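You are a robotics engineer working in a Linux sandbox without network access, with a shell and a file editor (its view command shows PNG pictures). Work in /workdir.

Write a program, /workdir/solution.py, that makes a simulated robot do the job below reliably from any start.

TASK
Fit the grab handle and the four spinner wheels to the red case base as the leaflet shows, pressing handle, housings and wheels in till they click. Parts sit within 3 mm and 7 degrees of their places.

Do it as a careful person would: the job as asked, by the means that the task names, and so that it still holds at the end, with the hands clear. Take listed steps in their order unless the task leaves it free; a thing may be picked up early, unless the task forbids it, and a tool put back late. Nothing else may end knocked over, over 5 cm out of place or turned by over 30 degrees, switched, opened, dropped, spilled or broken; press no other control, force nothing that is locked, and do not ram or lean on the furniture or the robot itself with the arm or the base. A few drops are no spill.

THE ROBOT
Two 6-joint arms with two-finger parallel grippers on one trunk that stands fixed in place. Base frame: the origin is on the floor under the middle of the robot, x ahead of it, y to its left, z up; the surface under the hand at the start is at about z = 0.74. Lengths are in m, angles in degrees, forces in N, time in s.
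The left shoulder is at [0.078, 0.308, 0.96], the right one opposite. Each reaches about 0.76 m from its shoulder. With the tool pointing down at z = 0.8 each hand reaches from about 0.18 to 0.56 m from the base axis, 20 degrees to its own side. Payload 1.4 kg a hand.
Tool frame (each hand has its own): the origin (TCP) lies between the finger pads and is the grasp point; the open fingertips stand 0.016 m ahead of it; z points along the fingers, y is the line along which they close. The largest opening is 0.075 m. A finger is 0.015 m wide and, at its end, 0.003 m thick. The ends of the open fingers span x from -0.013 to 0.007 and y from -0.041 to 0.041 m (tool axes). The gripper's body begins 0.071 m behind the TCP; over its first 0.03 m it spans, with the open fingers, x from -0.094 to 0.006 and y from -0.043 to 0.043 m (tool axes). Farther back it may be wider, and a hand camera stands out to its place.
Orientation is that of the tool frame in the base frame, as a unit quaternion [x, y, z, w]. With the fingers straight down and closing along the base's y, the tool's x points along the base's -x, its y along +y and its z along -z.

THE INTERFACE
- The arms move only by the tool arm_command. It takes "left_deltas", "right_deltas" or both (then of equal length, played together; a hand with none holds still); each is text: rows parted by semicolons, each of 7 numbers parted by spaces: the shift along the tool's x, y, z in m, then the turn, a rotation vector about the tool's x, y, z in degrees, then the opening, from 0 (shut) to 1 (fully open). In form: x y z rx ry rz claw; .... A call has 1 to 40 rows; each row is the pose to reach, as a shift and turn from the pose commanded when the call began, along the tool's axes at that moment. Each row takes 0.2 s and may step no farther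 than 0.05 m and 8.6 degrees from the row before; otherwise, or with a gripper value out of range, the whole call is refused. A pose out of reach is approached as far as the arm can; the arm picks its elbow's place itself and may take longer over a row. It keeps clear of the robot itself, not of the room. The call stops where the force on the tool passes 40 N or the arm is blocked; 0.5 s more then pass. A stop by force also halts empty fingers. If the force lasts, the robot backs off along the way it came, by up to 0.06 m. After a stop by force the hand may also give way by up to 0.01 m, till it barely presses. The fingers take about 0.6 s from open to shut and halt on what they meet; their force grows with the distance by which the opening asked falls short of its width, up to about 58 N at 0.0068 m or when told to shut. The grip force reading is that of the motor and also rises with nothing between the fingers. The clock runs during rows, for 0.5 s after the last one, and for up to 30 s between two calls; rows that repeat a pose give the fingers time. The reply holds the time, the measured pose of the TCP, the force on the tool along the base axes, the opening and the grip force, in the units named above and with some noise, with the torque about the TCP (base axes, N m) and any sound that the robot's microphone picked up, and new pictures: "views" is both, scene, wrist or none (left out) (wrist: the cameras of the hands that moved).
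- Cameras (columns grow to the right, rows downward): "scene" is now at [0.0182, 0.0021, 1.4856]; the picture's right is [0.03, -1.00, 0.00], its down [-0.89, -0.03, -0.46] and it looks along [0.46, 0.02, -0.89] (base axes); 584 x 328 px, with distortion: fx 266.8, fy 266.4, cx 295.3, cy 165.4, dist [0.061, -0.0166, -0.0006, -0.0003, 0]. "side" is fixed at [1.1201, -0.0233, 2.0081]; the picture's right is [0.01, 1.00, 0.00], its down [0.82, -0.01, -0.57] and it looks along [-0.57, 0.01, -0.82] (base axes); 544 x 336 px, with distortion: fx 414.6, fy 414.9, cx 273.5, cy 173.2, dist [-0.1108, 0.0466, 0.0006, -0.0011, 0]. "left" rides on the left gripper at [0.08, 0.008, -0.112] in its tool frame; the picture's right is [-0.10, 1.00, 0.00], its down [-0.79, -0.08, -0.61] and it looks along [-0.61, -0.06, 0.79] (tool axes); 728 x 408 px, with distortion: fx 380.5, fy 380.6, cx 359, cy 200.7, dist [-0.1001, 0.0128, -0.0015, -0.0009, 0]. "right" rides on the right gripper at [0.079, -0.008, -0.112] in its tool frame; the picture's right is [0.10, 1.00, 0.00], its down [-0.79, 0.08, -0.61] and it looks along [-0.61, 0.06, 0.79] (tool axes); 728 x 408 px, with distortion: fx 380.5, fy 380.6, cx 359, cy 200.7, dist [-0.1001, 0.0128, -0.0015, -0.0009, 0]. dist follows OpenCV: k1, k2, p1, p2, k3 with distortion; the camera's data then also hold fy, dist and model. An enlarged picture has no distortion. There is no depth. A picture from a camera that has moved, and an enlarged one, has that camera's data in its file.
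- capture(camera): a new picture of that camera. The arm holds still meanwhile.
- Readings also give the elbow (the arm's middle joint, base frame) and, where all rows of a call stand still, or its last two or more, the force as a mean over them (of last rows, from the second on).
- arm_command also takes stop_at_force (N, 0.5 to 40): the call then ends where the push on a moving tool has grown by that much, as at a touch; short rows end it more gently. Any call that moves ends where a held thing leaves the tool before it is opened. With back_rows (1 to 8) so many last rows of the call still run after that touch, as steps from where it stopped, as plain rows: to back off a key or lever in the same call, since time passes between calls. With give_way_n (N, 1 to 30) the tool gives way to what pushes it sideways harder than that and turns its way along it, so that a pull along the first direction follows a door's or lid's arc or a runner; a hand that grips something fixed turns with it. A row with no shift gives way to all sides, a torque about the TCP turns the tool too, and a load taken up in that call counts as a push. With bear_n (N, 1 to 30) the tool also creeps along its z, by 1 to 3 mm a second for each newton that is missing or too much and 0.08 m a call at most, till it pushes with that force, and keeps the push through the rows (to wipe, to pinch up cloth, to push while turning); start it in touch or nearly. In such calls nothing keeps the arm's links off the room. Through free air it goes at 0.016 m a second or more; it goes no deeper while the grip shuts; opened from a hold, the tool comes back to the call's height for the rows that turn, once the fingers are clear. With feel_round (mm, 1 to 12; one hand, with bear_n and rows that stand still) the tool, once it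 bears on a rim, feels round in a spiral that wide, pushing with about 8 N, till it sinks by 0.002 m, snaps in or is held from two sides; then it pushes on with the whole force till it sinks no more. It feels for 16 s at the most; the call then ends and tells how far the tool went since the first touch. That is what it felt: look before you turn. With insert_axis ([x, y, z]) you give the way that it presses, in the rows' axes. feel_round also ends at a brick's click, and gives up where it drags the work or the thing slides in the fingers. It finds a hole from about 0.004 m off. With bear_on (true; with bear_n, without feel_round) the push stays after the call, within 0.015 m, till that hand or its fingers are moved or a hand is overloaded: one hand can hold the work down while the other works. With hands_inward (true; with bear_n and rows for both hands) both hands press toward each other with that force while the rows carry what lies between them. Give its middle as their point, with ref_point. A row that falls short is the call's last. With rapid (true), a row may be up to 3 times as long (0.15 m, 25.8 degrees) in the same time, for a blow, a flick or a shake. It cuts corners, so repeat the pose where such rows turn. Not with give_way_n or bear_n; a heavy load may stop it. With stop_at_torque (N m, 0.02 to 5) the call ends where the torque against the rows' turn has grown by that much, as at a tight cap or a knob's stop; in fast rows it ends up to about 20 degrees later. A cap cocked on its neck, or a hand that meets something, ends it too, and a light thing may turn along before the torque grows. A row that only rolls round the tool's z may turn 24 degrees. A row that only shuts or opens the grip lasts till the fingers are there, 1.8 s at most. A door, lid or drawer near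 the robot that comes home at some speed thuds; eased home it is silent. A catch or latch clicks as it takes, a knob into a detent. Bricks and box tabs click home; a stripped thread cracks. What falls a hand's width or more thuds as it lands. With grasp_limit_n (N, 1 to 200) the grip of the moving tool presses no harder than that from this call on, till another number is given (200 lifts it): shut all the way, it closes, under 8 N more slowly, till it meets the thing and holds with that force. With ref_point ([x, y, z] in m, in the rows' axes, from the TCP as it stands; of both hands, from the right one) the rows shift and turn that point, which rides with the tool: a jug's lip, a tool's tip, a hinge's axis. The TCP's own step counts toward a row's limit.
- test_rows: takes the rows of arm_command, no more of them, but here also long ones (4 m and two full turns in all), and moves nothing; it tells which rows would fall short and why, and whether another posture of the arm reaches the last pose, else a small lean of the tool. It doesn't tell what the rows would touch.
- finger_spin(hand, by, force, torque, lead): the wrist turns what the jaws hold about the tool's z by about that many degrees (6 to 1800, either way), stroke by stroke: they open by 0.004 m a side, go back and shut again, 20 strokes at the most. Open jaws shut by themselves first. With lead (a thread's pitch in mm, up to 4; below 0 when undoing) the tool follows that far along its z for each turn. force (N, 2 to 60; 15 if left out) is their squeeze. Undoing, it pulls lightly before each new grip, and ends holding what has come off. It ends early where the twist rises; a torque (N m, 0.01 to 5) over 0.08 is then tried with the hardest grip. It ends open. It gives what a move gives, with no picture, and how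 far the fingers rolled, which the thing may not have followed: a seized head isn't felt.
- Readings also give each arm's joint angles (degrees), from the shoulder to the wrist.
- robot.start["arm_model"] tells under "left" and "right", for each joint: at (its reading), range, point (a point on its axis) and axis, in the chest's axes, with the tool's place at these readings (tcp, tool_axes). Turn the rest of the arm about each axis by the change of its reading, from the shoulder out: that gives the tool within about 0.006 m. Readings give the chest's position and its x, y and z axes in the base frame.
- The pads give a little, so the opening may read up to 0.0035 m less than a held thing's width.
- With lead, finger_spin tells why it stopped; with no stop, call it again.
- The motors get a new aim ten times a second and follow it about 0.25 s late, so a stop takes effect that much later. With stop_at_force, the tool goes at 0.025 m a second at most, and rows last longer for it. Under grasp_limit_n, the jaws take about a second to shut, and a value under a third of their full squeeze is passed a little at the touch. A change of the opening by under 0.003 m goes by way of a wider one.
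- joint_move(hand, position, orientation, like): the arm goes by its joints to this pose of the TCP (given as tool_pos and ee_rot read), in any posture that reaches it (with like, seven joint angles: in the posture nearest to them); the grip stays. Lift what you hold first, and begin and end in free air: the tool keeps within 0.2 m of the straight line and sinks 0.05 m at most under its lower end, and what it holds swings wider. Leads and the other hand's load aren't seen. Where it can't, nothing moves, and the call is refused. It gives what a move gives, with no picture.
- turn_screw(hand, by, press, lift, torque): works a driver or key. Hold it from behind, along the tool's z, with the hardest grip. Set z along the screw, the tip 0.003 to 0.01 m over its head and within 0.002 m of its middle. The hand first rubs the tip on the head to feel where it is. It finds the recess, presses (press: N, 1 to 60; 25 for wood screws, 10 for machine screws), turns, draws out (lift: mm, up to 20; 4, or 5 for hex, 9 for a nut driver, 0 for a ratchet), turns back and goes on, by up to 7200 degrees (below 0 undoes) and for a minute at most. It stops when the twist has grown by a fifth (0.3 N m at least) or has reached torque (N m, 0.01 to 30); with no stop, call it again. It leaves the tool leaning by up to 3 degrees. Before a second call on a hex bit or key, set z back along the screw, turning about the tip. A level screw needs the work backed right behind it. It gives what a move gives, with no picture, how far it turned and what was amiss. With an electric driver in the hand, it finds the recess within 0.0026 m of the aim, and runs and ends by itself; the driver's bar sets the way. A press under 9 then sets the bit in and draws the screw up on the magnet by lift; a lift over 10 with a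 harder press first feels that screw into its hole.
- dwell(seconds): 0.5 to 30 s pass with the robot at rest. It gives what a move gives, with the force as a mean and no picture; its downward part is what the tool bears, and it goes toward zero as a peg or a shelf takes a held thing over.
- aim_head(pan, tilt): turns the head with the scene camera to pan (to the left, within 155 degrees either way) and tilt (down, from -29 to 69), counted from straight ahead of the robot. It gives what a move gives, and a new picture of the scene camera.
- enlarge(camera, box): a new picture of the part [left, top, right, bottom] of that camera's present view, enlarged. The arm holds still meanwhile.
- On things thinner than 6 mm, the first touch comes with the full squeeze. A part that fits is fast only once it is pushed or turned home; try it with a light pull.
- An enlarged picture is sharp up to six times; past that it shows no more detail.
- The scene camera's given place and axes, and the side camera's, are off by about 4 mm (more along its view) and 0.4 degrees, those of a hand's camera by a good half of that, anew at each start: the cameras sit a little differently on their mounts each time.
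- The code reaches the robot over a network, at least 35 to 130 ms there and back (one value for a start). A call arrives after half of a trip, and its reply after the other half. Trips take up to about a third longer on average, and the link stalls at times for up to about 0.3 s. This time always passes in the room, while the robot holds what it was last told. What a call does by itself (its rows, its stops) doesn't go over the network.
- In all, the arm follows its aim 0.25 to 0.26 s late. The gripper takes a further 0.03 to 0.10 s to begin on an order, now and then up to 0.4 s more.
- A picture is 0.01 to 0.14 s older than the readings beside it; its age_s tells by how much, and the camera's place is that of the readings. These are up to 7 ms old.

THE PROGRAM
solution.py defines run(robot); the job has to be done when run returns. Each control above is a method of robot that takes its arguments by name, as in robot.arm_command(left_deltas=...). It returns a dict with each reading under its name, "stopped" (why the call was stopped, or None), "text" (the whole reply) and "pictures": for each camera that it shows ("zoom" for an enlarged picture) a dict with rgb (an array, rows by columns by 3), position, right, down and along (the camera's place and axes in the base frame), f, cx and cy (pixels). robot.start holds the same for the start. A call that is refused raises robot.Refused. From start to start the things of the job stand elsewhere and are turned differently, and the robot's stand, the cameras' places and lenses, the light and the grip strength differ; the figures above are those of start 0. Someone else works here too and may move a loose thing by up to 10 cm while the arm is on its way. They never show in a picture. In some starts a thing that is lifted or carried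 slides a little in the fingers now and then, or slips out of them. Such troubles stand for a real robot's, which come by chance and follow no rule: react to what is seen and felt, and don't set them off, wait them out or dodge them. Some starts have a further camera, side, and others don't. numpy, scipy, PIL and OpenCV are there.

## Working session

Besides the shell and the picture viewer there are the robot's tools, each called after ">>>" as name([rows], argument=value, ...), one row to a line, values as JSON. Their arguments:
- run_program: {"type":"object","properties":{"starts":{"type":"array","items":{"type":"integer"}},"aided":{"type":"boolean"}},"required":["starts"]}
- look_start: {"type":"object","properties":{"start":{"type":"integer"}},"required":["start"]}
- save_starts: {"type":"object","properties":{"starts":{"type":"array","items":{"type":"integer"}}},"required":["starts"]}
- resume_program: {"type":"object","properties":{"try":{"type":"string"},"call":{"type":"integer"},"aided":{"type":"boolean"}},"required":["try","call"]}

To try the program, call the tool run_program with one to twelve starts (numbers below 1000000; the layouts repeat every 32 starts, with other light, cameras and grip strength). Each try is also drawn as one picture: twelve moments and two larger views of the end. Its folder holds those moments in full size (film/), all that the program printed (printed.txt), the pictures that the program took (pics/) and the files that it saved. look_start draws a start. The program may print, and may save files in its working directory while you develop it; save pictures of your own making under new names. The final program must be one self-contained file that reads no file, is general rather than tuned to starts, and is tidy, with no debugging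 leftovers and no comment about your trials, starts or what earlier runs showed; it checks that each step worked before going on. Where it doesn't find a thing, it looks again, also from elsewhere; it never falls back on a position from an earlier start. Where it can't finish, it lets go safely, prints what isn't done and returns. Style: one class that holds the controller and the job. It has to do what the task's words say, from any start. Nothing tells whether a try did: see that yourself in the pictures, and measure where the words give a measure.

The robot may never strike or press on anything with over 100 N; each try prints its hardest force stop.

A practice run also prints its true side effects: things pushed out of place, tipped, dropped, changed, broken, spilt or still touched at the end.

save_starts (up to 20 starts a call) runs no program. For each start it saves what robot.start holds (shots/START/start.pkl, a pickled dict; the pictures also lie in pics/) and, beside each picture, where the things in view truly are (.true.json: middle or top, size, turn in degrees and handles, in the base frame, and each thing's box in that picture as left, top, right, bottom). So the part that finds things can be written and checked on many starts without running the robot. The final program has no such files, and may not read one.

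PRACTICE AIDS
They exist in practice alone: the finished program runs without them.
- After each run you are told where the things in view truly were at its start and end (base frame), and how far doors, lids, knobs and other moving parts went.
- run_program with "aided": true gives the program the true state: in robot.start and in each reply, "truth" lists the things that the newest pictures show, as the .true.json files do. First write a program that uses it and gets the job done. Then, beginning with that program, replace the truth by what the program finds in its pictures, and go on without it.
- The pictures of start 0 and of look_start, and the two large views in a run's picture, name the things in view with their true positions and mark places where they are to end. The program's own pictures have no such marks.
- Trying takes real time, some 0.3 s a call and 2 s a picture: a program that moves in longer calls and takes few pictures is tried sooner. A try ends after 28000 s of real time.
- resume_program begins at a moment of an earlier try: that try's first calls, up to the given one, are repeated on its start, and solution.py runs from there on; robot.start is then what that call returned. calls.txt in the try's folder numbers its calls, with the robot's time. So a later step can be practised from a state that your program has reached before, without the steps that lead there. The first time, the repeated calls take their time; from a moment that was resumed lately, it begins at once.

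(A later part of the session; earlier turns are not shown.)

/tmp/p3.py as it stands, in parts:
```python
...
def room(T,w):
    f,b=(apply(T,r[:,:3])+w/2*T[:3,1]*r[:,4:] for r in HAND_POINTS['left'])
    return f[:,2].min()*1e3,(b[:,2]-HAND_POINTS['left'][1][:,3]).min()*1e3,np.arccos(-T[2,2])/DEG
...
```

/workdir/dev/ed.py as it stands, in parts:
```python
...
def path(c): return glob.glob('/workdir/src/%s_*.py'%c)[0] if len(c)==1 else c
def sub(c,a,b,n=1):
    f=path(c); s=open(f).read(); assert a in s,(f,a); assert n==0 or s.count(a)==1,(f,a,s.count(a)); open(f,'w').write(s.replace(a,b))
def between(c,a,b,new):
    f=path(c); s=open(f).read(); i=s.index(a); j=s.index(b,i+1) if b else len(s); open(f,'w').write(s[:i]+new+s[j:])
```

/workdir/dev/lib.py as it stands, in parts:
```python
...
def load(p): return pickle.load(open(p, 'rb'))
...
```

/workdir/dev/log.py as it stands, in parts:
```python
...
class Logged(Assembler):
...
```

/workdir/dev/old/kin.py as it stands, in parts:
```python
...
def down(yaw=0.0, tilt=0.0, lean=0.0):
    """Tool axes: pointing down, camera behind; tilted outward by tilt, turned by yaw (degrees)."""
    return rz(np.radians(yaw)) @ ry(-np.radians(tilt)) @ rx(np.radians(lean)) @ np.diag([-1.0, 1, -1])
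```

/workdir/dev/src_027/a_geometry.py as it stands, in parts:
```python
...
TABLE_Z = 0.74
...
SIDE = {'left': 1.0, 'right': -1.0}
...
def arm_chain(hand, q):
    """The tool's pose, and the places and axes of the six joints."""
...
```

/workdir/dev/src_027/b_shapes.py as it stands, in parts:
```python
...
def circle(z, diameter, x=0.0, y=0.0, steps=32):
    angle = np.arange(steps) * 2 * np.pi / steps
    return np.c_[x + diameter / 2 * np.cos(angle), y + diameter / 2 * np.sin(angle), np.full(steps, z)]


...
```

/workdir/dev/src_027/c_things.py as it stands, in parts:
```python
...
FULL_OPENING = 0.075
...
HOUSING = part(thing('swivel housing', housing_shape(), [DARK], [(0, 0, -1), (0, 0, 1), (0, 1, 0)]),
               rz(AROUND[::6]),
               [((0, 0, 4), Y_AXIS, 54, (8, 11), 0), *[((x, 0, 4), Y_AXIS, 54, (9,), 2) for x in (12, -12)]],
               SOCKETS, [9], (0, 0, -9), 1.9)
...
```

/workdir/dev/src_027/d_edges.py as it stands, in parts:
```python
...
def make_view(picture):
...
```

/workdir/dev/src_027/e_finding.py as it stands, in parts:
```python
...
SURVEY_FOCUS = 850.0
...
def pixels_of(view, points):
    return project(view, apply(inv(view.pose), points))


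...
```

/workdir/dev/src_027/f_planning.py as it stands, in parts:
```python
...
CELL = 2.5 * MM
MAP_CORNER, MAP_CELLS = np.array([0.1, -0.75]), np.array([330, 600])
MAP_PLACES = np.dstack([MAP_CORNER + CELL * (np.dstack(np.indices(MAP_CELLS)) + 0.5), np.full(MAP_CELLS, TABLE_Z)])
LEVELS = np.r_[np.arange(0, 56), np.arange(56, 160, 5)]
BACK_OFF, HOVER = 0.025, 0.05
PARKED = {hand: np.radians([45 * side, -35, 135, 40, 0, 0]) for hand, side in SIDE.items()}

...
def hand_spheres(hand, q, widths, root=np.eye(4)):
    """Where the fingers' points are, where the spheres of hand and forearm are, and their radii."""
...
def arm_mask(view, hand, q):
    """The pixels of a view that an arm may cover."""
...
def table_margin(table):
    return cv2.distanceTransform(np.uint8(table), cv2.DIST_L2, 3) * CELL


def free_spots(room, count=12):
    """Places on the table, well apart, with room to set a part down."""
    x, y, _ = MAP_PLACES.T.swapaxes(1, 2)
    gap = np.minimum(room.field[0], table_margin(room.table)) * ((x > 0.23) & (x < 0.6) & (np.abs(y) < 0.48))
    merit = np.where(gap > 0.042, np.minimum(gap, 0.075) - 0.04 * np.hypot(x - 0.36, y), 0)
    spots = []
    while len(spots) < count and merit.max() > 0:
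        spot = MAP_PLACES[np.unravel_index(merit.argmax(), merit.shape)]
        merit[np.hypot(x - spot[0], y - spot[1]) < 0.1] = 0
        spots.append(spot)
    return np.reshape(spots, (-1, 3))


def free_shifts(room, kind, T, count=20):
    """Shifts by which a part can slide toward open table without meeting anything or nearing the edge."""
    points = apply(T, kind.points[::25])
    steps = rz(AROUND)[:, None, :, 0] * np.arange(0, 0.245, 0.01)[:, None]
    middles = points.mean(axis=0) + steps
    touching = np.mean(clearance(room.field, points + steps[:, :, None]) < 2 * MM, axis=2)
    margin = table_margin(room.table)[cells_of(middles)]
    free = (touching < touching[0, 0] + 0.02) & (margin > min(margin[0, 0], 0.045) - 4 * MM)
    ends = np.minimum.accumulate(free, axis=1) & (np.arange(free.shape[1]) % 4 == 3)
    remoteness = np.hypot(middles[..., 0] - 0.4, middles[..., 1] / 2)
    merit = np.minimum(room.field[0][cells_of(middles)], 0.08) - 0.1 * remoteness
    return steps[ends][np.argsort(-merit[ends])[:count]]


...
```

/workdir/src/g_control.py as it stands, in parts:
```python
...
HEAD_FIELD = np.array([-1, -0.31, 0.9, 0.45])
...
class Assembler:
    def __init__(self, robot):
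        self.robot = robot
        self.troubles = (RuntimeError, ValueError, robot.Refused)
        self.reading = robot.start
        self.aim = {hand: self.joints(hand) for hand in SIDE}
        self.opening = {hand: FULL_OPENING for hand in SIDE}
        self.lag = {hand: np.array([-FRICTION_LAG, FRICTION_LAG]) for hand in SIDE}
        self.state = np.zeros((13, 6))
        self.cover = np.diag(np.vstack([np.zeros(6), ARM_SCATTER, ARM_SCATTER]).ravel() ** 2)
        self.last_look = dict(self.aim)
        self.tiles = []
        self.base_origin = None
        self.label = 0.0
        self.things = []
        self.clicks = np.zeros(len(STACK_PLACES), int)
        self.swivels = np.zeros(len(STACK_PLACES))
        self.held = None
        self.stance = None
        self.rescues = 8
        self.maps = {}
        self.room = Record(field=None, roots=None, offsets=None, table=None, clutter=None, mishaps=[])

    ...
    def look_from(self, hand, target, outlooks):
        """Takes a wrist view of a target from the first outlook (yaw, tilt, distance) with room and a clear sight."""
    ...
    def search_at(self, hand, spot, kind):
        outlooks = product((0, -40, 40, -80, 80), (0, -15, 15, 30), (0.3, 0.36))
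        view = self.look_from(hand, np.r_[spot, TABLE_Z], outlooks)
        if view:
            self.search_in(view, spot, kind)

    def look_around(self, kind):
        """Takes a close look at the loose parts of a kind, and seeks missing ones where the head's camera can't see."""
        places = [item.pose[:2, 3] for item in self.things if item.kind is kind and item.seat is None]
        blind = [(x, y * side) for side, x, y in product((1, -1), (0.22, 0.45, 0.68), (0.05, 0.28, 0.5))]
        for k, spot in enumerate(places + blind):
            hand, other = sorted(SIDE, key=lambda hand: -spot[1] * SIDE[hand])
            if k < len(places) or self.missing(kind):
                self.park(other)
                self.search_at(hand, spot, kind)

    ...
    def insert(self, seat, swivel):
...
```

View /tmp/m.png

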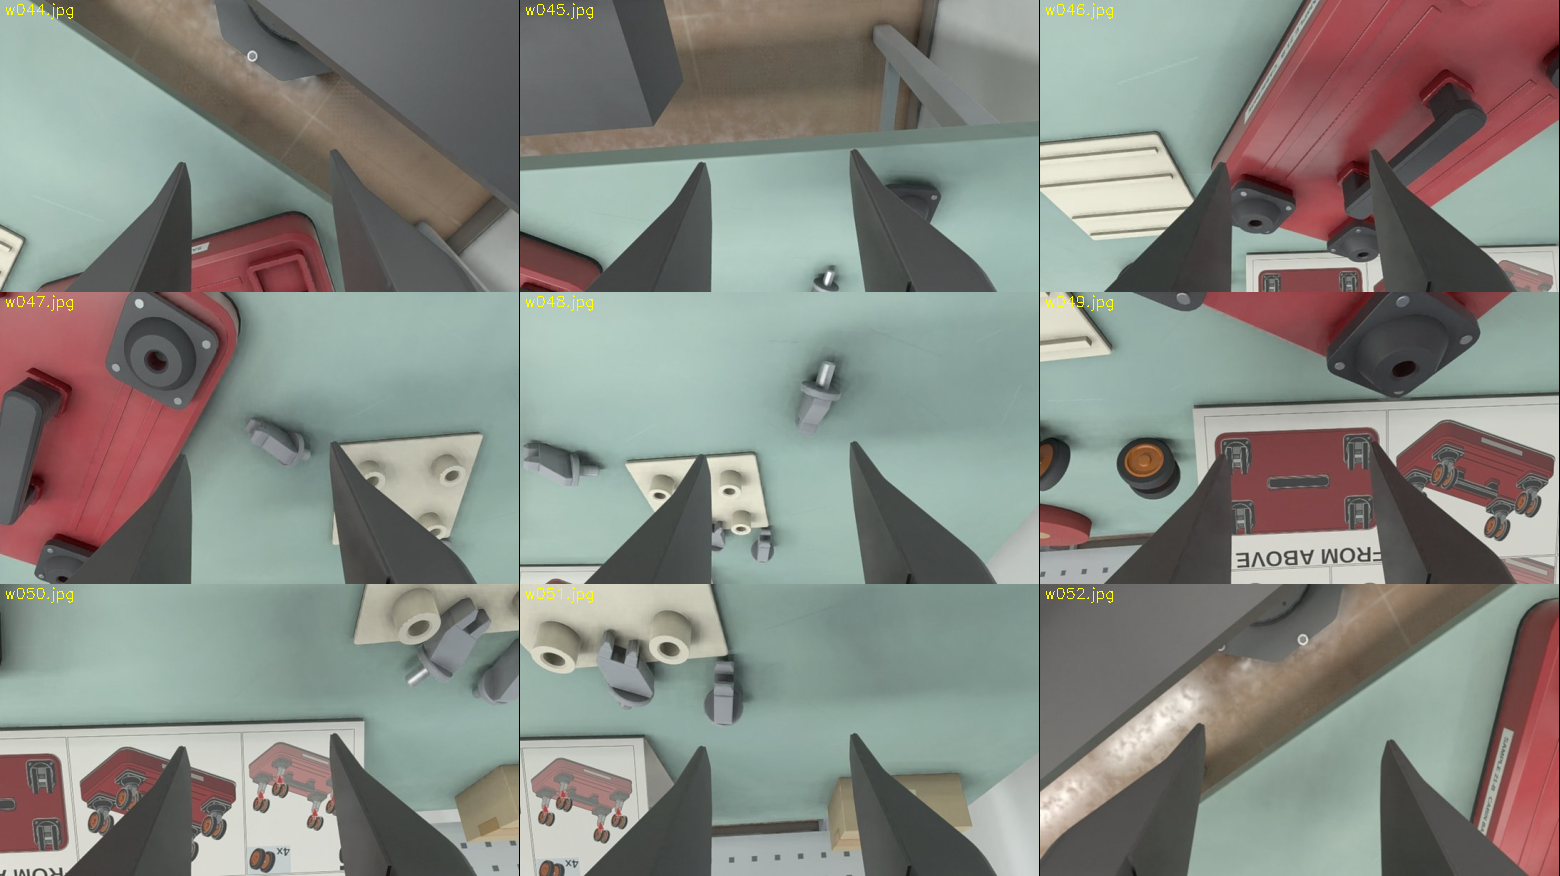

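```bash
cd /workdir; cat dev/lib.py; cat dev/r1.py | head -30; cat > dev/p1.py <<'E'
exec(open('/workdir/dev/lib.py').read())
import glob,json,pickle
P=[]
for n in range(24):
    fs=glob.glob('/workdir/shots/%d/pics/*scene*.true.json'%n)
    for f in fs:
        d=json.load(open(f)); d=d if isinstance(d,list) else d.get('things',d)
        for t in d:
            if any(k in t['name'] for k in('housing','wheel fork','twin','handle')): P.append(t['middle'])
P=np.array(P); print(len(P),P.min(0),P.max(0)); print(np.round(P[np.argsort(-np.abs(P[:,1]))[:12],:2],2).tolist())
cam=np.array([0.018,0,1.486])
def judge(q):
    q=np.radians(q); f,s,r=hand_spheres('left',q[None],np.array([FULL_OPENING])); T,pl,_=arm_chain('left',q)
    pts=np.vstack([f[0],s[0],np.linspace(pl[1],pl[2],6)]); rad=np.r_[np.zeros(len(f[0])),r,[0.05]*6]
    k=(cam[2]-0.75)/(cam[2]-pts[:,2]); g=cam[:2]+(pts[:,:2]-cam[:2])*k[:,None]; rr=rad*k+0.025
    near=g[:,0]+rr>0.19
    return dict(tcp=T[:3,3].round(2).tolist(),ymin=round(float((g[:,1]-rr)[near].min()),2) if near.any() else 9,ymax=round(float((pts[:,1]+rad).max()),2),xmin=round(float((pts[:,0]-rad).min()),2),xmax=round(float((pts[:,0]+rad).max()),2),zlow=round(float((pts[:,2]-rad)[:-6].min()),2),zmax=round(float((pts[:,2]+rad).max()),2))
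for q in [(45,-35,135,40,0,0),(60,-35,135,40,0,0),(75,-35,135,40,0,0),(45,-35,115,50,0,0),(45,-35,105,60,0,0),(45,-40,110,60,0,0),(55,-40,115,60,0,0),(45,-30,100,70,0,0),(55,-35,115,60,0,0),(55,-35,120,55,0,0),(60,-35,120,60,0,0),(50,-40,120,50,0,0)]: print(q,judge(q))
E
python3 dev/p1.py
```

```text
"""dev: loads the source modules into one namespace, plus drawing and shape bundle helpers"""
import glob, pickle, json, time, sys, os
for _f in sorted(glob.glob('/workdir/src/[a-z]_*.py')):
    exec(compile(open(_f).read(), _f, 'exec'))
np.set_printoptions(precision=2, suppress=True, linewidth=160)
CAM0 = {h: pose(np.array([[-0.098 * s, 0.9952, 0], [-0.787, -0.0775 * s, -0.612], [-0.6093, -0.06 * s, 0.7907]]).T, [0.08, 0.008 * s, -0.112]) for h, s in SIDE.items()}
def load(p): return pickle.load(open(p, 'rb'))
def readT(r, h): return pose(Rotation.from_quat(r[h + '_ee_rot']).as_matrix(), r[h + '_tool_pos'])
def canvas(view, scale=1, gamma=1.0):
    im = cv2.resize(cv2.cvtColor(view.rgb, cv2.COLOR_RGB2BGR), None, fx=scale, fy=scale, interpolation=cv2.INTER_CUBIC)
    return (255 * (im / 255.) ** gamma).astype(np.uint8)
def draw(view, shape, T, screens=(), im=None, scale=1, colour=(0, 255, 255), gamma=1.0):
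    if im is None: im = canvas(view, scale, gamma)
    s = edge_samples(view, shape, T, screens, spacing=3.0 / scale, most=6000)
    if len(s.edge):
        for p in np.rint((edge_lines(view, shape, T, s)[0] + 0.5) * scale - 0.5).astype(int): im[p[1], p[0]] = colour
    return im
def grid(ims, cols, w=None):
    h0, w0 = ims[0].shape[:2]; w = w or w0; h = int(h0 * w / w0)
    ims = [cv2.resize(i, (w, h), interpolation=cv2.INTER_AREA) if i.shape[:2] != (h, w) else i for i in ims]
    while len(ims) % cols: ims.append(ims[0] * 0)
    return np.vstack([np.hstack(ims[i:i + cols]) for i in range(0, len(ims), cols)])
def bundle(build, par, free, views, Ts, screens, iters=8, win=(4,3,2.5,2,1.5,1.2,1.2,1.2), refit=None, sig=1.0, anchor=None, verbose=True):
    """build(par, i) -> shape for view i. anchor = (poses, covariance) pins each view's pose."""
    par = dict(par); p0 = np.array([par[k] for k in free], float); m = len(free)
    for it in range(iters):
        A = np.eye(m) / sig ** 2; b = (p0 - np.array([par[k] for k in free])) / sig ** 2; keep = []; w_ = win[min(it, len(win) - 1)]; tot = []
        for i, v in enumerate(views):
            S = build(par, i); Sd = [build({**par, k: par[k] + 0.02}, i) for k in free]
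            if refit is not None and it in (0, 2, 4): Ts[i] = fit_shape(v, S, Ts[i], refit, screens[i], passes=2).pose
            s = edge_samples(v, S, Ts[i], screens[i], spacing=3.0, most=2000)
            uv, nr, J = edge_lines(v, S, Ts[i], s)
            G = np.array([np.sum((edge_lines(v, x, Ts[i], s)[0] - uv) * nr, 1) / 0.02 for x in Sd]).T
            st, pl = edge_evidence(v, uv, nr, s.colours, 10)
            k = np.argmax(st * np.exp(-.5 * (pl / w_) ** 2), 1); r = pl[np.arange(len(k)), k]; w = st[np.arange(len(k)), k] * np.exp(-.5 * (r / w_) ** 2)
            tot.append(w.mean())
            Pr = np.diag([1e4] * 3 + [1e2] * 3) if anchor is None else np.linalg.inv(anchor[1])
            Hpp = J.T @ (J * w[:, None]) + Pr; Hpg = J.T @ (G * w[:, None]); Hi = np.linalg.inv(Hpp); gp = J.T @ (w * r)
            if anchor is not None: gp = gp + Pr @ twist_to(Ts[i], anchor[0][i])
            A += G.T @ (G * w[:, None]) - Hpg.T @ Hi @ Hpg; b += G.T @ (w * r) - Hpg.T @ Hi @ gp; keep.append((Hi, gp, Hpg))
        d = np.linalg.solve(A, b)
        for k, x in zip(free, d): par[k] += x
        for i, (Hi, gp, Hpg) in enumerate(keep): Ts[i] = nudge(Ts[i], Hi @ (gp - Hpg @ d))
    if verbose:
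        print('support', np.round(tot, 2)); print({k: round(float(par[k]), 2) for k in free}); print('sd', np.round(np.sqrt(np.diag(np.linalg.inv(A))), 2))
    return par
from lib import *
def truth(n):
    seen=[]
    for f in glob.glob(f'/workdir/shots/{n}/pics/000_*.true.json'):
        t=json.load(open(f)); t=t if isinstance(t,list) else t.get('things',t)
        for o in t:
            if not any(o['name']==s['name'] and o['centre']==s['centre'] for s in seen): seen.append(o)
    return seenTraceback (most recent call last):
  File "/workdir/dev/p1.py", line 9, in <module>
    if any(k in t['name'] for k in('housing','wheel fork','twin','handle')): P.append(t['middle'])
                                                                                      ~^^^^^^^^^^
KeyError: 'middle'
```

```bash
cd /workdir; sed -i "s/t\['middle'\]/t['centre']/" dev/p1.py; python3 dev/p1.py; python3 - <<'E'
import sys; sys.path.insert(0,'/workdir/dev')
from r1 import *
for n in range(24):
    try: s=load(f'/workdir/shots/{n}/start.pkl')
    except Exception as e: continue
    print(n,s['left_tool_pos'],s['right_tool_pos'],s['left_elbow'])
E
```

```text
208 [ 0.19 -0.52  0.75] [0.76 0.6  0.77]
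[[0.31, 0.6], [0.48, 0.59], [0.53, 0.54], [0.34, 0.53], [0.44, -0.52], [0.42, 0.52], [0.34, 0.51], [0.42, 0.51], [0.33, 0.51], [0.66, 0.5], [0.5, 0.5], [0.48, 0.5]]
(45, -35, 135, 40, 0, 0) {'tcp': [0.23, 0.47, 0.98], 'ymin': 0.34, 'ymax': 0.54, 'xmin': -0.08, 'xmax': 0.3, 'zlow': 0.96, 'zmax': 1.24}
(60, -35, 135, 40, 0, 0) {'tcp': [0.18, 0.51, 0.98], 'ymin': 0.57, 'ymax': 0.57, 'xmin': -0.06, 'xmax': 0.26, 'zlow': 0.96, 'zmax': 1.24}
(75, -35, 135, 40, 0, 0) {'tcp': [0.12, 0.53, 0.98], 'ymin': 0.42, 'ymax': 0.58, 'xmin': -0.02, 'xmax': 0.2, 'zlow': 0.96, 'zmax': 1.24}
(45, -35, 115, 50, 0, 0) {'tcp': [0.24, 0.48, 1.09], 'ymin': 0.34, 'ymax': 0.54, 'xmin': -0.08, 'xmax': 0.3, 'zlow': 1.07, 'zmax': 1.33}
(45, -35, 105, 60, 0, 0) {'tcp': [0.23, 0.47, 1.13], 'ymin': 0.34, 'ymax': 0.52, 'xmin': -0.08, 'xmax': 0.28, 'zlow': 1.11, 'zmax': 1.36}
(45, -40, 110, 60, 0, 0) {'tcp': [0.21, 0.45, 1.11], 'ymin': 0.34, 'ymax': 0.51, 'xmin': -0.1, 'xmax': 0.27, 'zlow': 1.1, 'zmax': 1.35}
(55, -40, 115, 60, 0, 0) {'tcp': [0.18, 0.47, 1.08], 'ymin': 0.59, 'ymax': 0.53, 'xmin': -0.08, 'xmax': 0.25, 'zlow': 1.07, 'zmax': 1.33}
(45, -30, 100, 70, 0, 0) {'tcp': [0.21, 0.45, 1.12], 'ymin': 0.34, 'ymax': 0.53, 'xmin': -0.07, 'xmax': 0.29, 'zlow': 1.1, 'zmax': 1.38}
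(55, -35, 115, 60, 0, 0) {'tcp': [0.19, 0.48, 1.07], 'ymin': 0.62, 'ymax': 0.55, 'xmin': -0.07, 'xmax': 0.26, 'zlow': 1.05, 'zmax': 1.33}
(55, -35, 120, 55, 0, 0) {'tcp': [0.19, 0.49, 1.05], 'ymin': 0.6, 'ymax': 0.55, 'xmin': -0.07, 'xmax': 0.26, 'zlow': 1.03, 'zmax': 1.31}
(60, -35, 120, 60, 0, 0) {'tcp': [0.16, 0.48, 1.04], 'ymin': 0.62, 'ymax': 0.55, 'xmin': -0.06, 'xmax': 0.24, 'zlow': 1.02, 'zmax': 1.31}
(50, -40, 120, 50, 0, 0) {'tcp': [0.21, 0.48, 1.08], 'ymin': 0.58, 'ymax': 0.54, 'xmin': -0.09, 'xmax': 0.27, 'zlow': 1.06, 'zmax': 1.31}
0 [0.2885, 0.4215, 0.969] [0.3122, -0.2414, 0.9976] [0.1041, 0.3203, 1.2223]
1 [0.3384, 0.1992, 0.9712] [0.3201, -0.0974, 0.9716] [0.1454, 0.2719, 1.2129]
2 [0.3185, 0.0964, 0.9728] [0.2566, -0.4706, 0.9699] [0.153, 0.2396, 1.2066]
3 [0.2548, 0.0894, 1.0049] [0.2992, -0.1454, 0.9724] [0.1125, 0.2516, 1.2167]
4 [0.3287, 0.2202, 0.9715] [0.3209, -0.0953, 0.9721] [0.1307, 0.2833, 1.2171]
5 [0.3048, 0.3872, 0.9726] [0.3367, -0.3564, 0.9721] [0.1079, 0.3136, 1.2215]
6 [0.3435, 0.1983, 0.9719] [0.3081, -0.1255, 0.9724] [0.1462, 0.2742, 1.2115]
7 [0.3132, 0.1156, 0.9727] [0.3078, -0.1255, 0.9722] [0.1413, 0.25, 1.212]
8 [0.3021, 0.1409, 0.9723] [0.3048, -0.1318, 0.9717] [0.1269, 0.2626, 1.2197]
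9 [0.3102, 0.2459, 1.018] [0.2959, -0.4072, 0.9707] [0.1077, 0.292, 1.2243]
10 [0.2303, 0.4969, 0.9698] [0.2717, -0.0396, 0.9715] [0.0851, 0.325, 1.2237]
11 [0.3449, 0.3578, 0.9721] [0.2797, 0.0242, 0.9711] [0.1394, 0.3141, 1.2131]
12 [0.2671, 0.4521, 0.9687] [0.343, -0.1942, 0.9717] [0.0964, 0.3192, 1.2236]
13 [0.2802, 0.4365, 0.9707] [0.2745, -0.1892, 1.0288] [0.0998, 0.3196, 1.2221]
14 [0.2925, 0.1607, 0.9953] [0.3142, -0.1102, 0.9729] [0.1123, 0.2728, 1.221]
15 [0.3247, 0.2279, 0.9971] [0.2691, -0.0542, 0.9722] [0.1243, 0.2849, 1.2222]
```

```bash
cd /workdir; ls runs/029_start41/pics | sed -n 1,12p; cat src/d_edges.py | sed -n 1,45p
```

```text
000_left.json
000_left.png
000_right.json
000_right.png
000_scene.json
000_scene.png
000_side.json
000_side.png
006_scene.json
006_scene.png
007_zoom.json
007_zoom.png
# ---------------------------------------------------------------- fitting shapes to edges

def make_view(picture):
    rgb = np.asarray(picture['rgb'])
    K = np.array([[picture['f'], 0, picture['cx']], [0, picture.get('fy', picture['f']), picture['cy']], [0, 0, 1.0]])
    if 'dist' in picture:
        rgb = cv2.undistort(rgb, K, np.asarray(picture['dist'], float))
    U, _, V = np.linalg.svd(np.array([picture['right'], picture['down'], picture['along']]).T)
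    r, g, b = cv2.split(cv2.GaussianBlur(rgb.astype(np.float32), (0, 0), 0.6))
    tone = cv2.merge([0.35 * r + 0.5 * g + 0.15 * b, 0.7 * (r - g), 0.5 * (b - g)])
    return Record(rgb=rgb, K=K, size=np.array(rgb.shape[1::-1]), pose=pose(U @ V, picture['position']), tone=tone,
                  colours=None, screens=[])


def project(view, points):
    return points[..., :2] / np.maximum(points[..., 2:], 0.01) * view.K[[0, 1], [0, 1]] + view.K[:2, 2]


def sight(view, pixels):
    flat = (np.asarray(pixels, float) - view.K[:2, 2]) / view.K[[0, 1], [0, 1]]
    return np.concatenate([flat, np.ones(flat.shape[:-1] + (1,))], axis=-1)


def hidden(points, faces):
    """Which points lie behind a face, all in a camera's axes."""
    normal = unit(np.cross(faces[:, 1] - faces[:, 0], faces[:, 2] - faces[:, 0]))
    offset = np.sum(normal * faces[:, 0], axis=1)
    front = offset < -1e-6
    faces, points = faces[front], points.astype(np.float32)
    behind = points @ normal[front].T.astype(np.float32) < (offset[front] - 0.2 * MM).astype(np.float32)
    for i in range(3):
        behind &= points @ np.cross(faces[:, i], faces[:, i - 1]).T.astype(np.float32) >= 0
    return behind.any(axis=1)


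def edge_samples(view, shape, T, screens=(), spacing=5.0, most=1200):
    """Spots on the edges that show with the shape at T (camera's axes) behind the screens' faces."""
    e = shape.edges
    A, B = apply(T, e[:, :3]), apply(T, e[:, 3:6])
    back = -unit(A + B)
    left, right = (np.sum(e[:, k:k + 3] * (back @ T[:3, :3]), axis=1) > 0 for k in (6, 9))
    sharp = (np.sum(e[:, 6:9] * e[:, 9:12], axis=1) < 0.9) | (e[:, 12] != e[:, 13])
    outline = (left != right) & (e[:, 14] == 0)
    use = np.flatnonzero((outline | left & right & sharp) & (np.maximum(A[:, 2], B[:, 2]) > 0.03))
    depth = np.maximum(np.minimum(A[use, 2], B[use, 2]), 0.08)
```

```bash
cd /workdir; cat > dev/p2.py <<'E'
exec(open('/workdir/dev/lib.py').read())
j=json.load(open('/workdir/runs/029_start41/pics/007_zoom.json')); im=cv2.imread('/workdir/runs/029_start41/s043.jpg')
f=SURVEY_FOCUS; c=-f*HEAD_FIELD[:2]
v=make_view({**j,'rgb':im[...,::-1].copy(),'f':f,'fy':f,'cx':c[0],'cy':c[1]})
for q,col in [((45,-35,135,40,0,0),(0,0,255)),((55,-35,115,60,0,0),(0,255,255)),((60,-35,110,60,0,0),(255,0,0)),((60,-30,105,65,0,0),(255,0,255))]:
    for h,s in SIDE.items():
        m=arm_mask(v,h,np.radians(q)*(s,1,1,1,1,1)); cs,_=cv2.findContours(np.uint8(m),cv2.RETR_EXTERNAL,cv2.CHAIN_APPROX_SIMPLE); cv2.drawContours(im,cs,-1,col,2)
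for x in (0.15,0.2,0.3,0.4,0.5,0.6,0.7,0.8):
    for y in np.arange(-0.7,0.71,0.1):
        p=pixels_of(v,np.array([[x,y,0.75]]))[0].astype(int); cv2.circle(im,tuple(map(int,p)),3,(0,0,0) if abs(y)<.55 else (0,120,255),-1)
cv2.imwrite('/tmp/m.png',im)
E
python3 dev/p2.py
```

```text
(no output)
```

View /tmp/m.png

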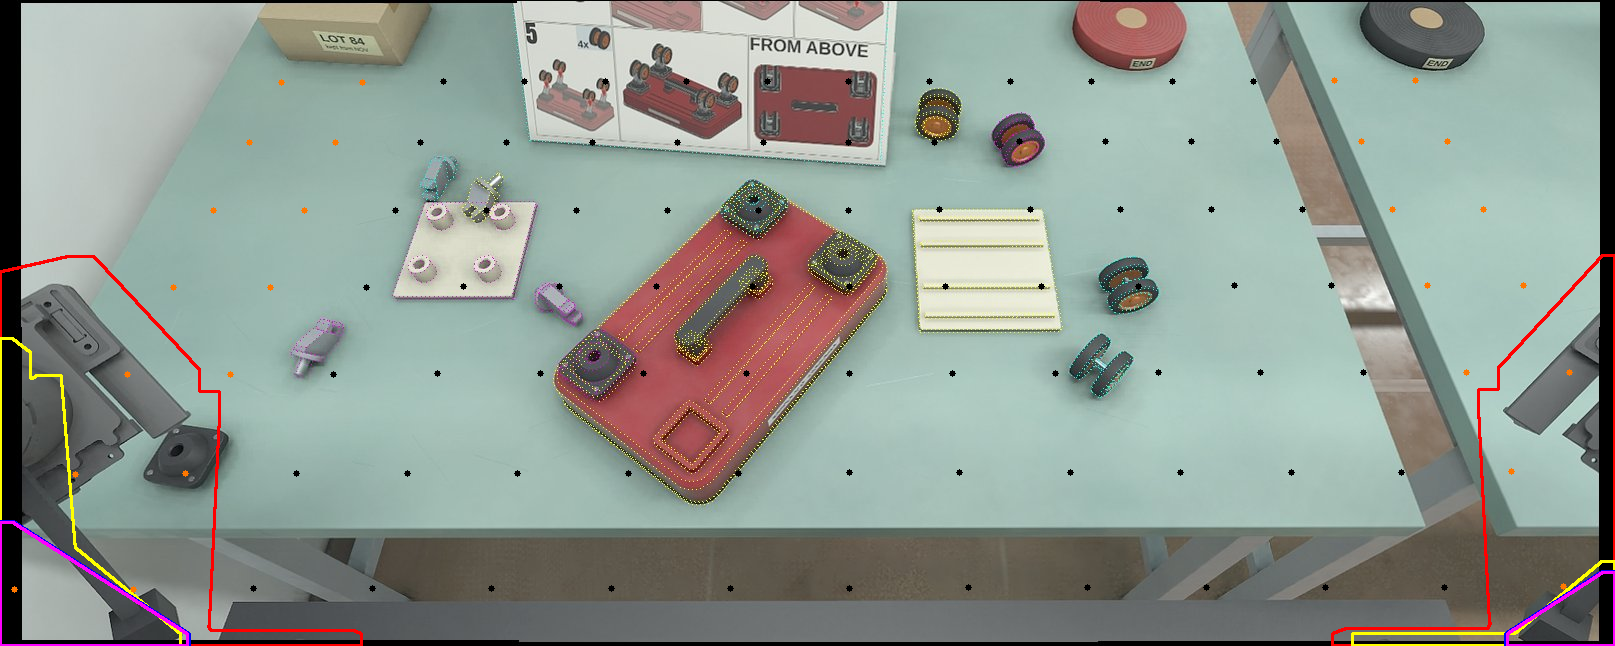

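```bash
cd /workdir; grep -n -B8 -A8 "out of reach, app" runs/029_start40/log.txt | cut -c1-220; grep "^\(54[89]\|55[0-3]\) " runs/029_start40/trace.txt;  grep "^\(20[2-7]\) " runs/029_start41/trace.txt; python3 dev/brief.py 029 35 36 38 42 44 45
```

```text
570-   part 0.47 n398 [-0.   1.4 -0.8 -0.8  0.1 -0.4]
571-CHECKED twin wheel done swivel -0.4 [2 1 1 1 1]
572-SURVEY s136 call 548 clock 677 real 1126 cpu 127 (+2.1) missing [] ba0.48 le0.78 st0.66 st0.60 wh0.44 wh0.41 wh0.38
573-PLAN skew 0 twin wheel right (0.328 -0.287 0.765) up 16 risk 2.3 tilt 1 cpu 0.4
574- look w137 call 550 right [ 12   8 131  42   0 -90]
575-   part 0.01 n397 [-2.8  0.4  0.4  0.  -1.6  4. ]
576-   part 0.02 n344 [-19.4  -1.5   2.3   0.3   6.6   0.4]
577-   ANEW twin wheel [('(0.318 -0.373 0.765)', np.float64(0.41)), ('(0.640 -0.159 0.765)', np.float64(0.38))]
578:   TEXT call 551 right hand out of reach, approached as far as the arm can: row 15 (row 15: the arm would meet the robot's body; short by 0.003 m and 4.0 degrees)
579-SETBACK call 551 RuntimeError: the right arm stopped: out of reach 
580-   opening 82.9 -> 74.9 call 553
581-SURVEY s138 call 563 clock 698 real 1152 cpu 132 (+2.8) missing [] ba0.49 le0.78 st0.66 st0.59 wh0.41 wh0.38 wh0.45
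582-PLAN skew 0 twin wheel right (0.318 -0.373 0.765) up 2 risk 2.3 tilt 2 cpu 0.3
583- look w139 call 565 right [-20  14 123  43  -2  27]
584-   part 0.53 n383 [-4.2 -7.3 -1.5 -0.4  0.6  0.4]
585-   grip w38.6 open 52.6 tilt 3 [0. 0. 0.]
586- look w140 call 567 right [-21  22 126  31  -3  26]
549 r 11.79 7.16 131.32 42.17 -0.65 -89.7 12.06 7.81 130.81 42.44 -0.16 -90.22 11.87 7.5 131.21 42.4 -0.02 -89.7 11.77 7.46 131.21 42.4 -0.01 -89.73
202 r 6.06 -22.84 140.7 62.57 -0.68 -71.43 6.33 -22.13 141.19 62.01 -0.91 -71.08 6.74 -22.5 140.68 62.58 -0.66 -70.5 6.79 -22.5 140.68 62.58 -0.65 -70.49
207 r -16.62 -27.56 123.27 78.48 -6.89 -2.53 -17.07 -26.84 122.72 78.88 -7.1 -2.99 -17.21 -27.56 124.05 77.88 -7.12 -2.21 -17.25 -27.56 124.05 77.88 -7.12 -2.19
029_start35 | har (0.25,-0.33) r9 w22 >0 ok | hol r3 w54 >15 ok | hor r4 w54 >0 ok | hol r2 w54 >0 ok | hol r4 w54 >30 ok | fol r6 w13 >hou31 | for r2 w13 >46 ok | fol r6 w13 >hou60 | for r0 w13 >15 ok | fol (0.56,0.28) r11 w29 >tab15 | fol r4 w13 >hou44 | fol r0 w13 >1 ok | fol (0.22,0.16) r24 w24 >tab14 | for (0.32,0.25) r11 w24 >hou60 | for r2 w24 >3 ok | whr r0 w38 >14 ok | whr r2 w38 >45 ok | whr r0 w38 >2 ok | whl r5 w50 >30 ok END clock 843 real 1346 cpu 169 

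029_start36 | Rfol r6 w29 >tab39 | Rwhr r7 w12 >tab2 | hal r0 w22 !!91 the grab handle isn't where it was | har r1 w22 >30 ok | hol r1 w54 >16 ok | hol r5 w54 >0 ok | hol r6 w54 >30 !!254 the swivel housing didn't click >30 ok | hol r7 w54 >45 ok | fol r5 w13 >30 ok | fol r8 w13 >hou30 | for r1 w13 !!408 can't get at the wheel fork | fol r4 w24 >16 ok | fol (0.42,0.23) r9 w13 >60 ok | fol (0.61,0.39) r10 w29 >tab25 | for r2 w13 >44 ok | whr r0 w38 >26 ok | whr r2 w38 >12 ok | whr r4 w38 >41 ok | whr r4 w38 >tab1 | whl r0 w38 >30 ok END clock 952 real 1477 cpu 196 

029_start38 | Rfol (0.66,0.13) r26 w29 !!39 can't get at the wheel fork | Rfol sk77 (0.67,0.13) r32 | Rfol (0.67,0.18) r17 w29 >tab31 | hal r2 w22 >45 ok | hor r3 w54 >15 ok | hol r4 w54 >30 ok | hol r5 w54 >0 ok | hol r6 w54 >46 ok | fol r1 w13 >46 !!301 the wheel fork slid in the fingers >33 ok | fol r5 w13 >75 ok | fol r7 w13 >tab36 | for r2 w13 >45 ok | fol (0.53,0.43) r17 w10 >tab36 | fol r5 w13 >29 ok | whr r1 w38 >43 ok | whr r6 w50 >30 ok | whr (0.66,-0.25) r10 w50 !!582 the right arm stopped: stopped in row 4 (right hand): the held thing l | whr (0.64,-0.15) r10 w50 >47 ok | whr (0.65,-0.28) r10 w50 >tab30 | whl r3 w38 >32 ok END clock 1016 real 1664 cpu 342 

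029_start42 | har r6 w22 >45 ok | hol r4 w54 >30 ok | hol r5 w54 >0 ok | hol r6 w54 >30 ok | hol r7 w54 >45 ok | fol r4 w13 >45 ok | fol (0.40,0.34) r9 w13 >hou31 | fol r2 w13 >15 ok | fol (0.37,0.26) r9 w13 >hou46 | for sk99 r1 w13 ok | fol (0.44,0.34) r22 w10 >tab2 | for (0.37,0.16) r13 w10 >tab36 | for r2 w13 >45 ok | whl r1 w38 >33 ok | whr r2 w38 >43 ok | whr r1 w38 >31 ok | whr (0.61,-0.31) r9 w50 >52 {HEARD pop call 663} | whl sk99 r0 w38 ok END clock 844 real 1368 cpu 138 

029_start44 | Rwhr r4 w38 >tab2 | har r2 w22 >30 !!97 the grab handle didn't click >tab28 | hal r0 w22 >15 ok | hor r2 w54 >30 ok | hol r2 w54 >1 ok | hol r1 w54 >16 ok | hol r6 w54 >45 ok | fol r5 w13 >hou31 | fol r0 w13 >16 ok | fol (0.49,0.49) r11 w13 >75 ok | fol (0.62,0.06) r14 w29 >tab27 | fol r2 w13 >45 ok | fol (0.53,0.34) r17 w10 >tab22 | fol r7 w24 >59 ok | whr r0 w38 >28 ok | whr r3 w38 >15 ok | whr r6 w38 >57 ok | whr r7 w38 >tab2 | whl r0 w38 >16 ok END clock 978 real 1495 cpu 209 

029_start45 | har r0 w22 >15 ok | hol r3 w54 >15 ok | hol r5 w54 >45 ok | hol r3 w54 >0 ok | hol r4 w54 >30 ok | fol (0.53,0.36) r8 w24 >60 ok | fol (0.56,0.09) r11 w29 >tab16 | fol r4 w13 >46 ok | fol (0.64,0.23) r20 w10 >tab33 | for (0.58,0.01) r12 w24 !!362 can't get at the wheel fork | for (0.58,0.01) r18 w10 >tab33 | for r7 w24 >hou60 | for sk99 r0 w13 ok | fol (0.76,0.25) r28 w29 >tab45 | fol r2 w13 >29 ok | whr r0 w38 >12 ok | whr r1 w38 >43 ok | whr r2 w38 >14 ok | whr r4 w50 >30 ok END clock 931 real 1574 cpu 299 
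```

```bash
cd /workdir; python3 - <<'E'
import sys; sys.path.insert(0,'/workdir/dev'); from ed import *
sub('f',"np.radians([45 * side, -35, 135, 40, 0, 0])","np.radians([60 * side, -35, 110, 60, 0, 0])")
between('f',"def free_spots(room, count=12):","def free_shifts(",'''def best_spots(merit, count=12):
    """The places of the highest merit on a map, well apart."""
    spots = []
    while len(spots) < count and merit.max() > 0:
        spot = MAP_PLACES[np.unravel_index(merit.argmax(), merit.shape)]
        merit[np.hypot(MAP_X - spot[0], MAP_Y - spot[1]) < 0.1] = 0
        spots.append(spot)
    return np.reshape(spots, (-1, 3))


def free_spots(room):
    """Places on the table with room to set a part down."""
    gap = np.minimum(room.field[0], table_margin(room.table)) * ((MAP_X > 0.23) & (MAP_X < 0.6) & (abs(MAP_Y) < 0.48))
    return best_spots(np.where(gap > 0.042, np.minimum(gap, 0.075) - 0.04 * np.hypot(MAP_X - 0.36, MAP_Y), 0))


def search_spots(room, chance):
    """Places on the table to seek a lost part at: first where something unknown lies, then anywhere."""
    within_reach = room.table & (np.hypot(MAP_X - 0.06, abs(MAP_Y) - 0.3) < 0.72)
    unknown = cv2.blur(np.float32(within_reach & (room.clutter > 0)), (17, 17))
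    return best_spots(within_reach * (unknown + 0.1 * chance.random(MAP_CELLS)))


''')
sub('f',"""MAP_PLACES = np.dstack([MAP_CORNER + CELL * (np.dstack(np.indices(MAP_CELLS)) + 0.5), np.full(MAP_CELLS, TABLE_Z)])
""","""MAP_X, MAP_Y = MAP_CORNER[:, None, None] + CELL * (np.indices(MAP_CELLS) + 0.5)
MAP_PLACES = np.dstack([MAP_X, MAP_Y, np.full(MAP_CELLS, TABLE_Z)])
""")
sub('g',"""        outlooks = product((0, -40, 40, -80, 80), (0, -15, 15, 30), (0.3, 0.36))
        view = self.look_from(hand, np.r_[spot, TABLE_Z], outlooks)
""","""        outlooks = list(product((0, -40, 40, -80, 80), (0, -15, 15, 30), (0.3, 0.36)))
        view = self.look_from(hand, np.r_[spot, TABLE_Z], self.chance.permutation(outlooks))
""")
sub('g','''seeks missing ones where the head's camera can't see."""''','''seeks missing ones with the hands' cameras."""''')
sub('g',"""        blind = [(x, y * side) for side, x, y in product((1, -1), (0.22, 0.45, 0.68), (0.05, 0.28, 0.5))]
        for k, spot in enumerate(places + blind):
""","""        for k, spot in enumerate([*places, *search_spots(self.room, self.chance)[:, :2]]):
""")
sub('g',"""        self.rescues = 8
""","""        self.rescues = 8
        self.chance = np.random.default_rng(0)
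""")
E
cat dev/ed.py; awk 'length>120' src/*.py; python3 dev/unused.py; grep -n "def free_shifts" src/f_planning.py
cat > dev/blind.py <<'E'
_find=Logged.find
def find(s,view,kinds):
    if not hasattr(view,'hand'): kinds=[k for k in kinds if k is not HOUSING]
    return _find(s,view,kinds)
Logged.find=find
E
sh dev/resume.sh 029_start41 181 3; python3 dev/build.py debug resume blind
```

```text
"""dev: sub(letter, old, new) edits a source piece"""
import glob
def path(c): return glob.glob('/workdir/src/%s_*.py'%c)[0] if len(c)==1 else c
def sub(c,a,b,n=1):
    f=path(c); s=open(f).read(); assert a in s,(f,a); assert n==0 or s.count(a)==1,(f,a,s.count(a)); open(f,'w').write(s.replace(a,b))
def between(c,a,b,new):
    f=path(c); s=open(f).read(); i=s.index(a); j=s.index(b,i+1) if b else len(s); open(f,'w').write(s[:i]+new+s[j:])
unused def __init__
190:def free_shifts(room, kind, T, count=20):
2196 lines
2201 lines
```

>>> resume_program(try="029_start41", call=181)

```text
start 41: the program ran to its end; ended at 379 s after 114 calls; force stops 0; side effects: none; picture: runs/030_start41/film.png
truly, at the start (base frame, m): red case base middle [0.441, 0.111, 0.767], turned -37.0 degrees; wheel fork middle [0.646, 0.456, 0.754], turned 77.0 degrees; wheel fork middle [0.614, 0.398, 0.754], turned -36.0 degrees; wheel fork middle [0.424, 0.521, 0.754], turned -110.0 degrees; wheel fork middle [0.477, 0.293, 0.754], turned 143.0 degrees; swivel housing middle [0.401, 0.351, 0.754], turned 143.0 degrees; twin wheel middle [0.687, -0.201, 0.765], turned 19.0 degrees; swivel housing middle [0.312, 0.598, 0.754], turned 82.0 degrees; twin wheel middle [0.726, -0.112, 0.765], turned 170.0 degrees; swivel housing middle [0.365, 0.458, 0.754], turned 109.0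 degrees; twin wheel middle [0.398, -0.249, 0.765], turned 44.0 degrees; swivel housing middle [0.483, 0.591, 0.754], turned -144.0 degrees; twin wheel middle [0.489, -0.291, 0.765], turned 11.0 degrees; grab handle middle [0.382, -0.129, 0.758], turned 58.0 degrees; wheel stand middle [0.525, -0.15, 0.745], turned -90.0 degrees; fork stand middle [0.55, 0.405, 0.752], turned -90.0 degrees
truly, at the end (base frame, m): red case base middle [0.441, 0.111, 0.767], turned -36.0 degrees; wheel fork middle [0.646, 0.456, 0.754], turned 77.0 degrees; wheel fork middle [0.614, 0.398, 0.754], turned -36.0 degrees; wheel fork middle [0.424, 0.521, 0.754], turned -110.0 degrees; wheel fork middle [0.477, 0.293, 0.754], turned 143.0 degrees; swivel housing middle [0.565, 0.091, 0.798], turned 144.0 degrees; twin wheel middle [0.687, -0.201, 0.765], turned 19.0 degrees; swivel housing middle [0.317, 0.132, 0.798], turned 53.0 degrees; twin wheel middle [0.726, -0.112, 0.765], turned 170.0 degrees; swivel housing middle [0.385, 0.224, 0.798], turned -127.0 degrees; twin wheel middle [0.398, -0.249, 0.765], turned 44.0 degrees; swivel housing middle [0.497, -0.001, 0.798], turned 144.0 degrees; twin wheel middle [0.489, -0.291, 0.765], turned 11.0 degrees; grab handle middle [0.441, 0.111, 0.803], turned 143.0 degrees
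Setback: the swivel housing isn't where it was
Not fitted: 4 x wheel fork, 4 x twin wheel
```

```bash
cd /workdir; grep -n "PLAN\|TEXT\|SETBACK\|SURVEY\|STATION\|ANEW\|STOPPED\| look\|CHECKED\|  part" runs/030_start41/log.txt | cut -c1-200 | head -70; cd runs/030_start41; ls *.jpg | head -40
```

```text
1:SURVEY s044 call 191 clock 229 real 131 cpu 4 (+2.1) missing ['swivel housing'] ba0.49 le0.74 st0.63 st0.61 wh0.44 wh0.44 wh0.44 wh0.44 fo0.44 fo0.43 fo0.45 fo0.44
2: look w045 call 193 left [ 64 -23 144  29 -11  22]
3:   ANEW swivel housing [('(0.325 0.613 0.759)', 0.0)]
4:SURVEY s046 call 201 clock 238 real 140 cpu 7 (+2.0) missing [] ba0.49 le0.74 st0.64 st0.61 wh0.45 wh0.44 wh0.43 wh0.44 fo0.45 fo0.45 fo0.41 fo0.44 ho0.43
5:PLAN skew 0 swivel housing left (0.314 0.603 0.759) up 179 risk 17.4 tilt 45 cpu 2.5
6: look w047 call 203 left [ 40  14 141 -15  27 -31]
7:   part 0.41 n205 [ 4.2 -8.  -2.8  1.6 -1.3 -0.5]
8:   part 0.41 n205 [ 4.2 -8.  -2.8  1.6 -1.3 -0.5]
10: look w048 call 205 left [ 39  23 141 -24  30 -31]
11:   part 0.39 n209 [-1.1 -0.   0.2 -0.1 -0.3 -0. ]
15: look w049 call 212 left [ 42  18 135 -14  28 -29]
17:STATION (0.326 0.434 0.767) table relay onward 14.4 tilt 44 call 212
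18: look w050 call 215 left [ -1  43 109  55  35  52]
22:SURVEY s051 call 229 clock 279 real 180 cpu 15 (+2.3) missing [] ba0.49 le0.74 st0.63 st0.62 wh0.45 wh0.44 wh0.43 wh0.44 fo0.44 fo0.46 fo0.45 fo0.45 ho0.42
23:PLAN skew 0 swivel housing left (0.329 0.426 0.767) up 90 risk 8.9 tilt 45 cpu 2.6
24: look w052 call 231 left [ 59  36 113  56 -37 -52]
25:   part 0.34 n179 [-1.9 -6.   3.9  6.4 -0.3 -1.3]
26:   part 0.34 n204 [-1.9  2.1  1.7 -1.   0.  -1.3]
27:   ANEW swivel housing [('(0.326 0.435 0.767)', 0.0)]
28:SETBACK call 231 RuntimeError: the swivel housing isn't where it was 
30:SURVEY s053 call 243 clock 300 real 201 cpu 21 (+2.3) missing [] ba0.49 le0.74 st0.63 st0.62 wh0.45 wh0.44 wh0.44 wh0.44 fo0.44 fo0.45 fo0.42 fo0.45 ho0.56
31:PLAN skew 0 swivel housing left (0.325 0.433 0.767) up 90 risk 10.3 tilt 45 cpu 2.6
32: look w054 call 245 left [ -5  41 105  61  35  45]
33:   part 0.59 n210 [ 0.8 -0.1 -5.1 -0.3  0.3 -0.6]
35: look w055 call 247 left [ -5  49 105  54  36  47]
36:   part 0.58 n280 [-0.  -0.7 -1.5  0.  -0.1  0. ]
40: look w056 call 254 left [ -2  41 110  53  38  50]
42:STATION (0.326 0.334 0.749) table relay onward 5.5 tilt 45 call 254
43: look w057 call 256 left [ 26  12 145  18 -44  86]
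47:SURVEY s058 call 269 clock 339 real 236 cpu 27 (+2.4) missing [] ba0.49 le0.73 st0.63 st0.61 wh0.45 wh0.44 wh0.44 wh0.44 fo0.44 fo0.44 fo0.40 fo0.44 ho0.65
48:PLAN skew 0 swivel housing left (0.327 0.331 0.749) up 0 risk 2.5 tilt 0 cpu 0.3
49: look w059 call 271 left [ -4  12 127  39   1  57]
50:   part 0.63 n327 [-0.8 -2.5 -0.3 -0.   0.4 -0.1]
52: look w060 call 273 left [ -3  19 132  27   1  58]
53:   part 0.61 n386 [-0.4 -1.9  0.5 -0.1  0.   0.2]
57: look w061 call 278 left [ -3  15 131  33   1  58]
59:STATION (0.319 0.140 0.793) seat final onward 0.0 tilt 0 call 278
60: look w062 call 280 left [-27  13 118  46   0 -79]
63: look w063 call 282 left [-27  17 122  39   0 -79]
68: look w064 call 287 left [-27  18 123  35   0 -78]
78: look w065 call 293 left [-26  14 119  45   0 -78]
80:   part 0.66 n356 [ 0.1  0.1 -0.1 -0.2  0.1 -0.2]
81:CHECKED swivel housing done swivel 0.0 [1 1 1 1 1]
s044.jpg
s046.jpg
s051.jpg
s053.jpg
s058.jpg
w045.jpg
w047.jpg
w048.jpg
w049.jpg
w050.jpg
w052.jpg
w054.jpg
w055.jpg
w056.jpg
w057.jpg
w059.jpg
w060.jpg
w061.jpg
w062.jpg
w063.jpg
w064.jpg
w065.jpg
```

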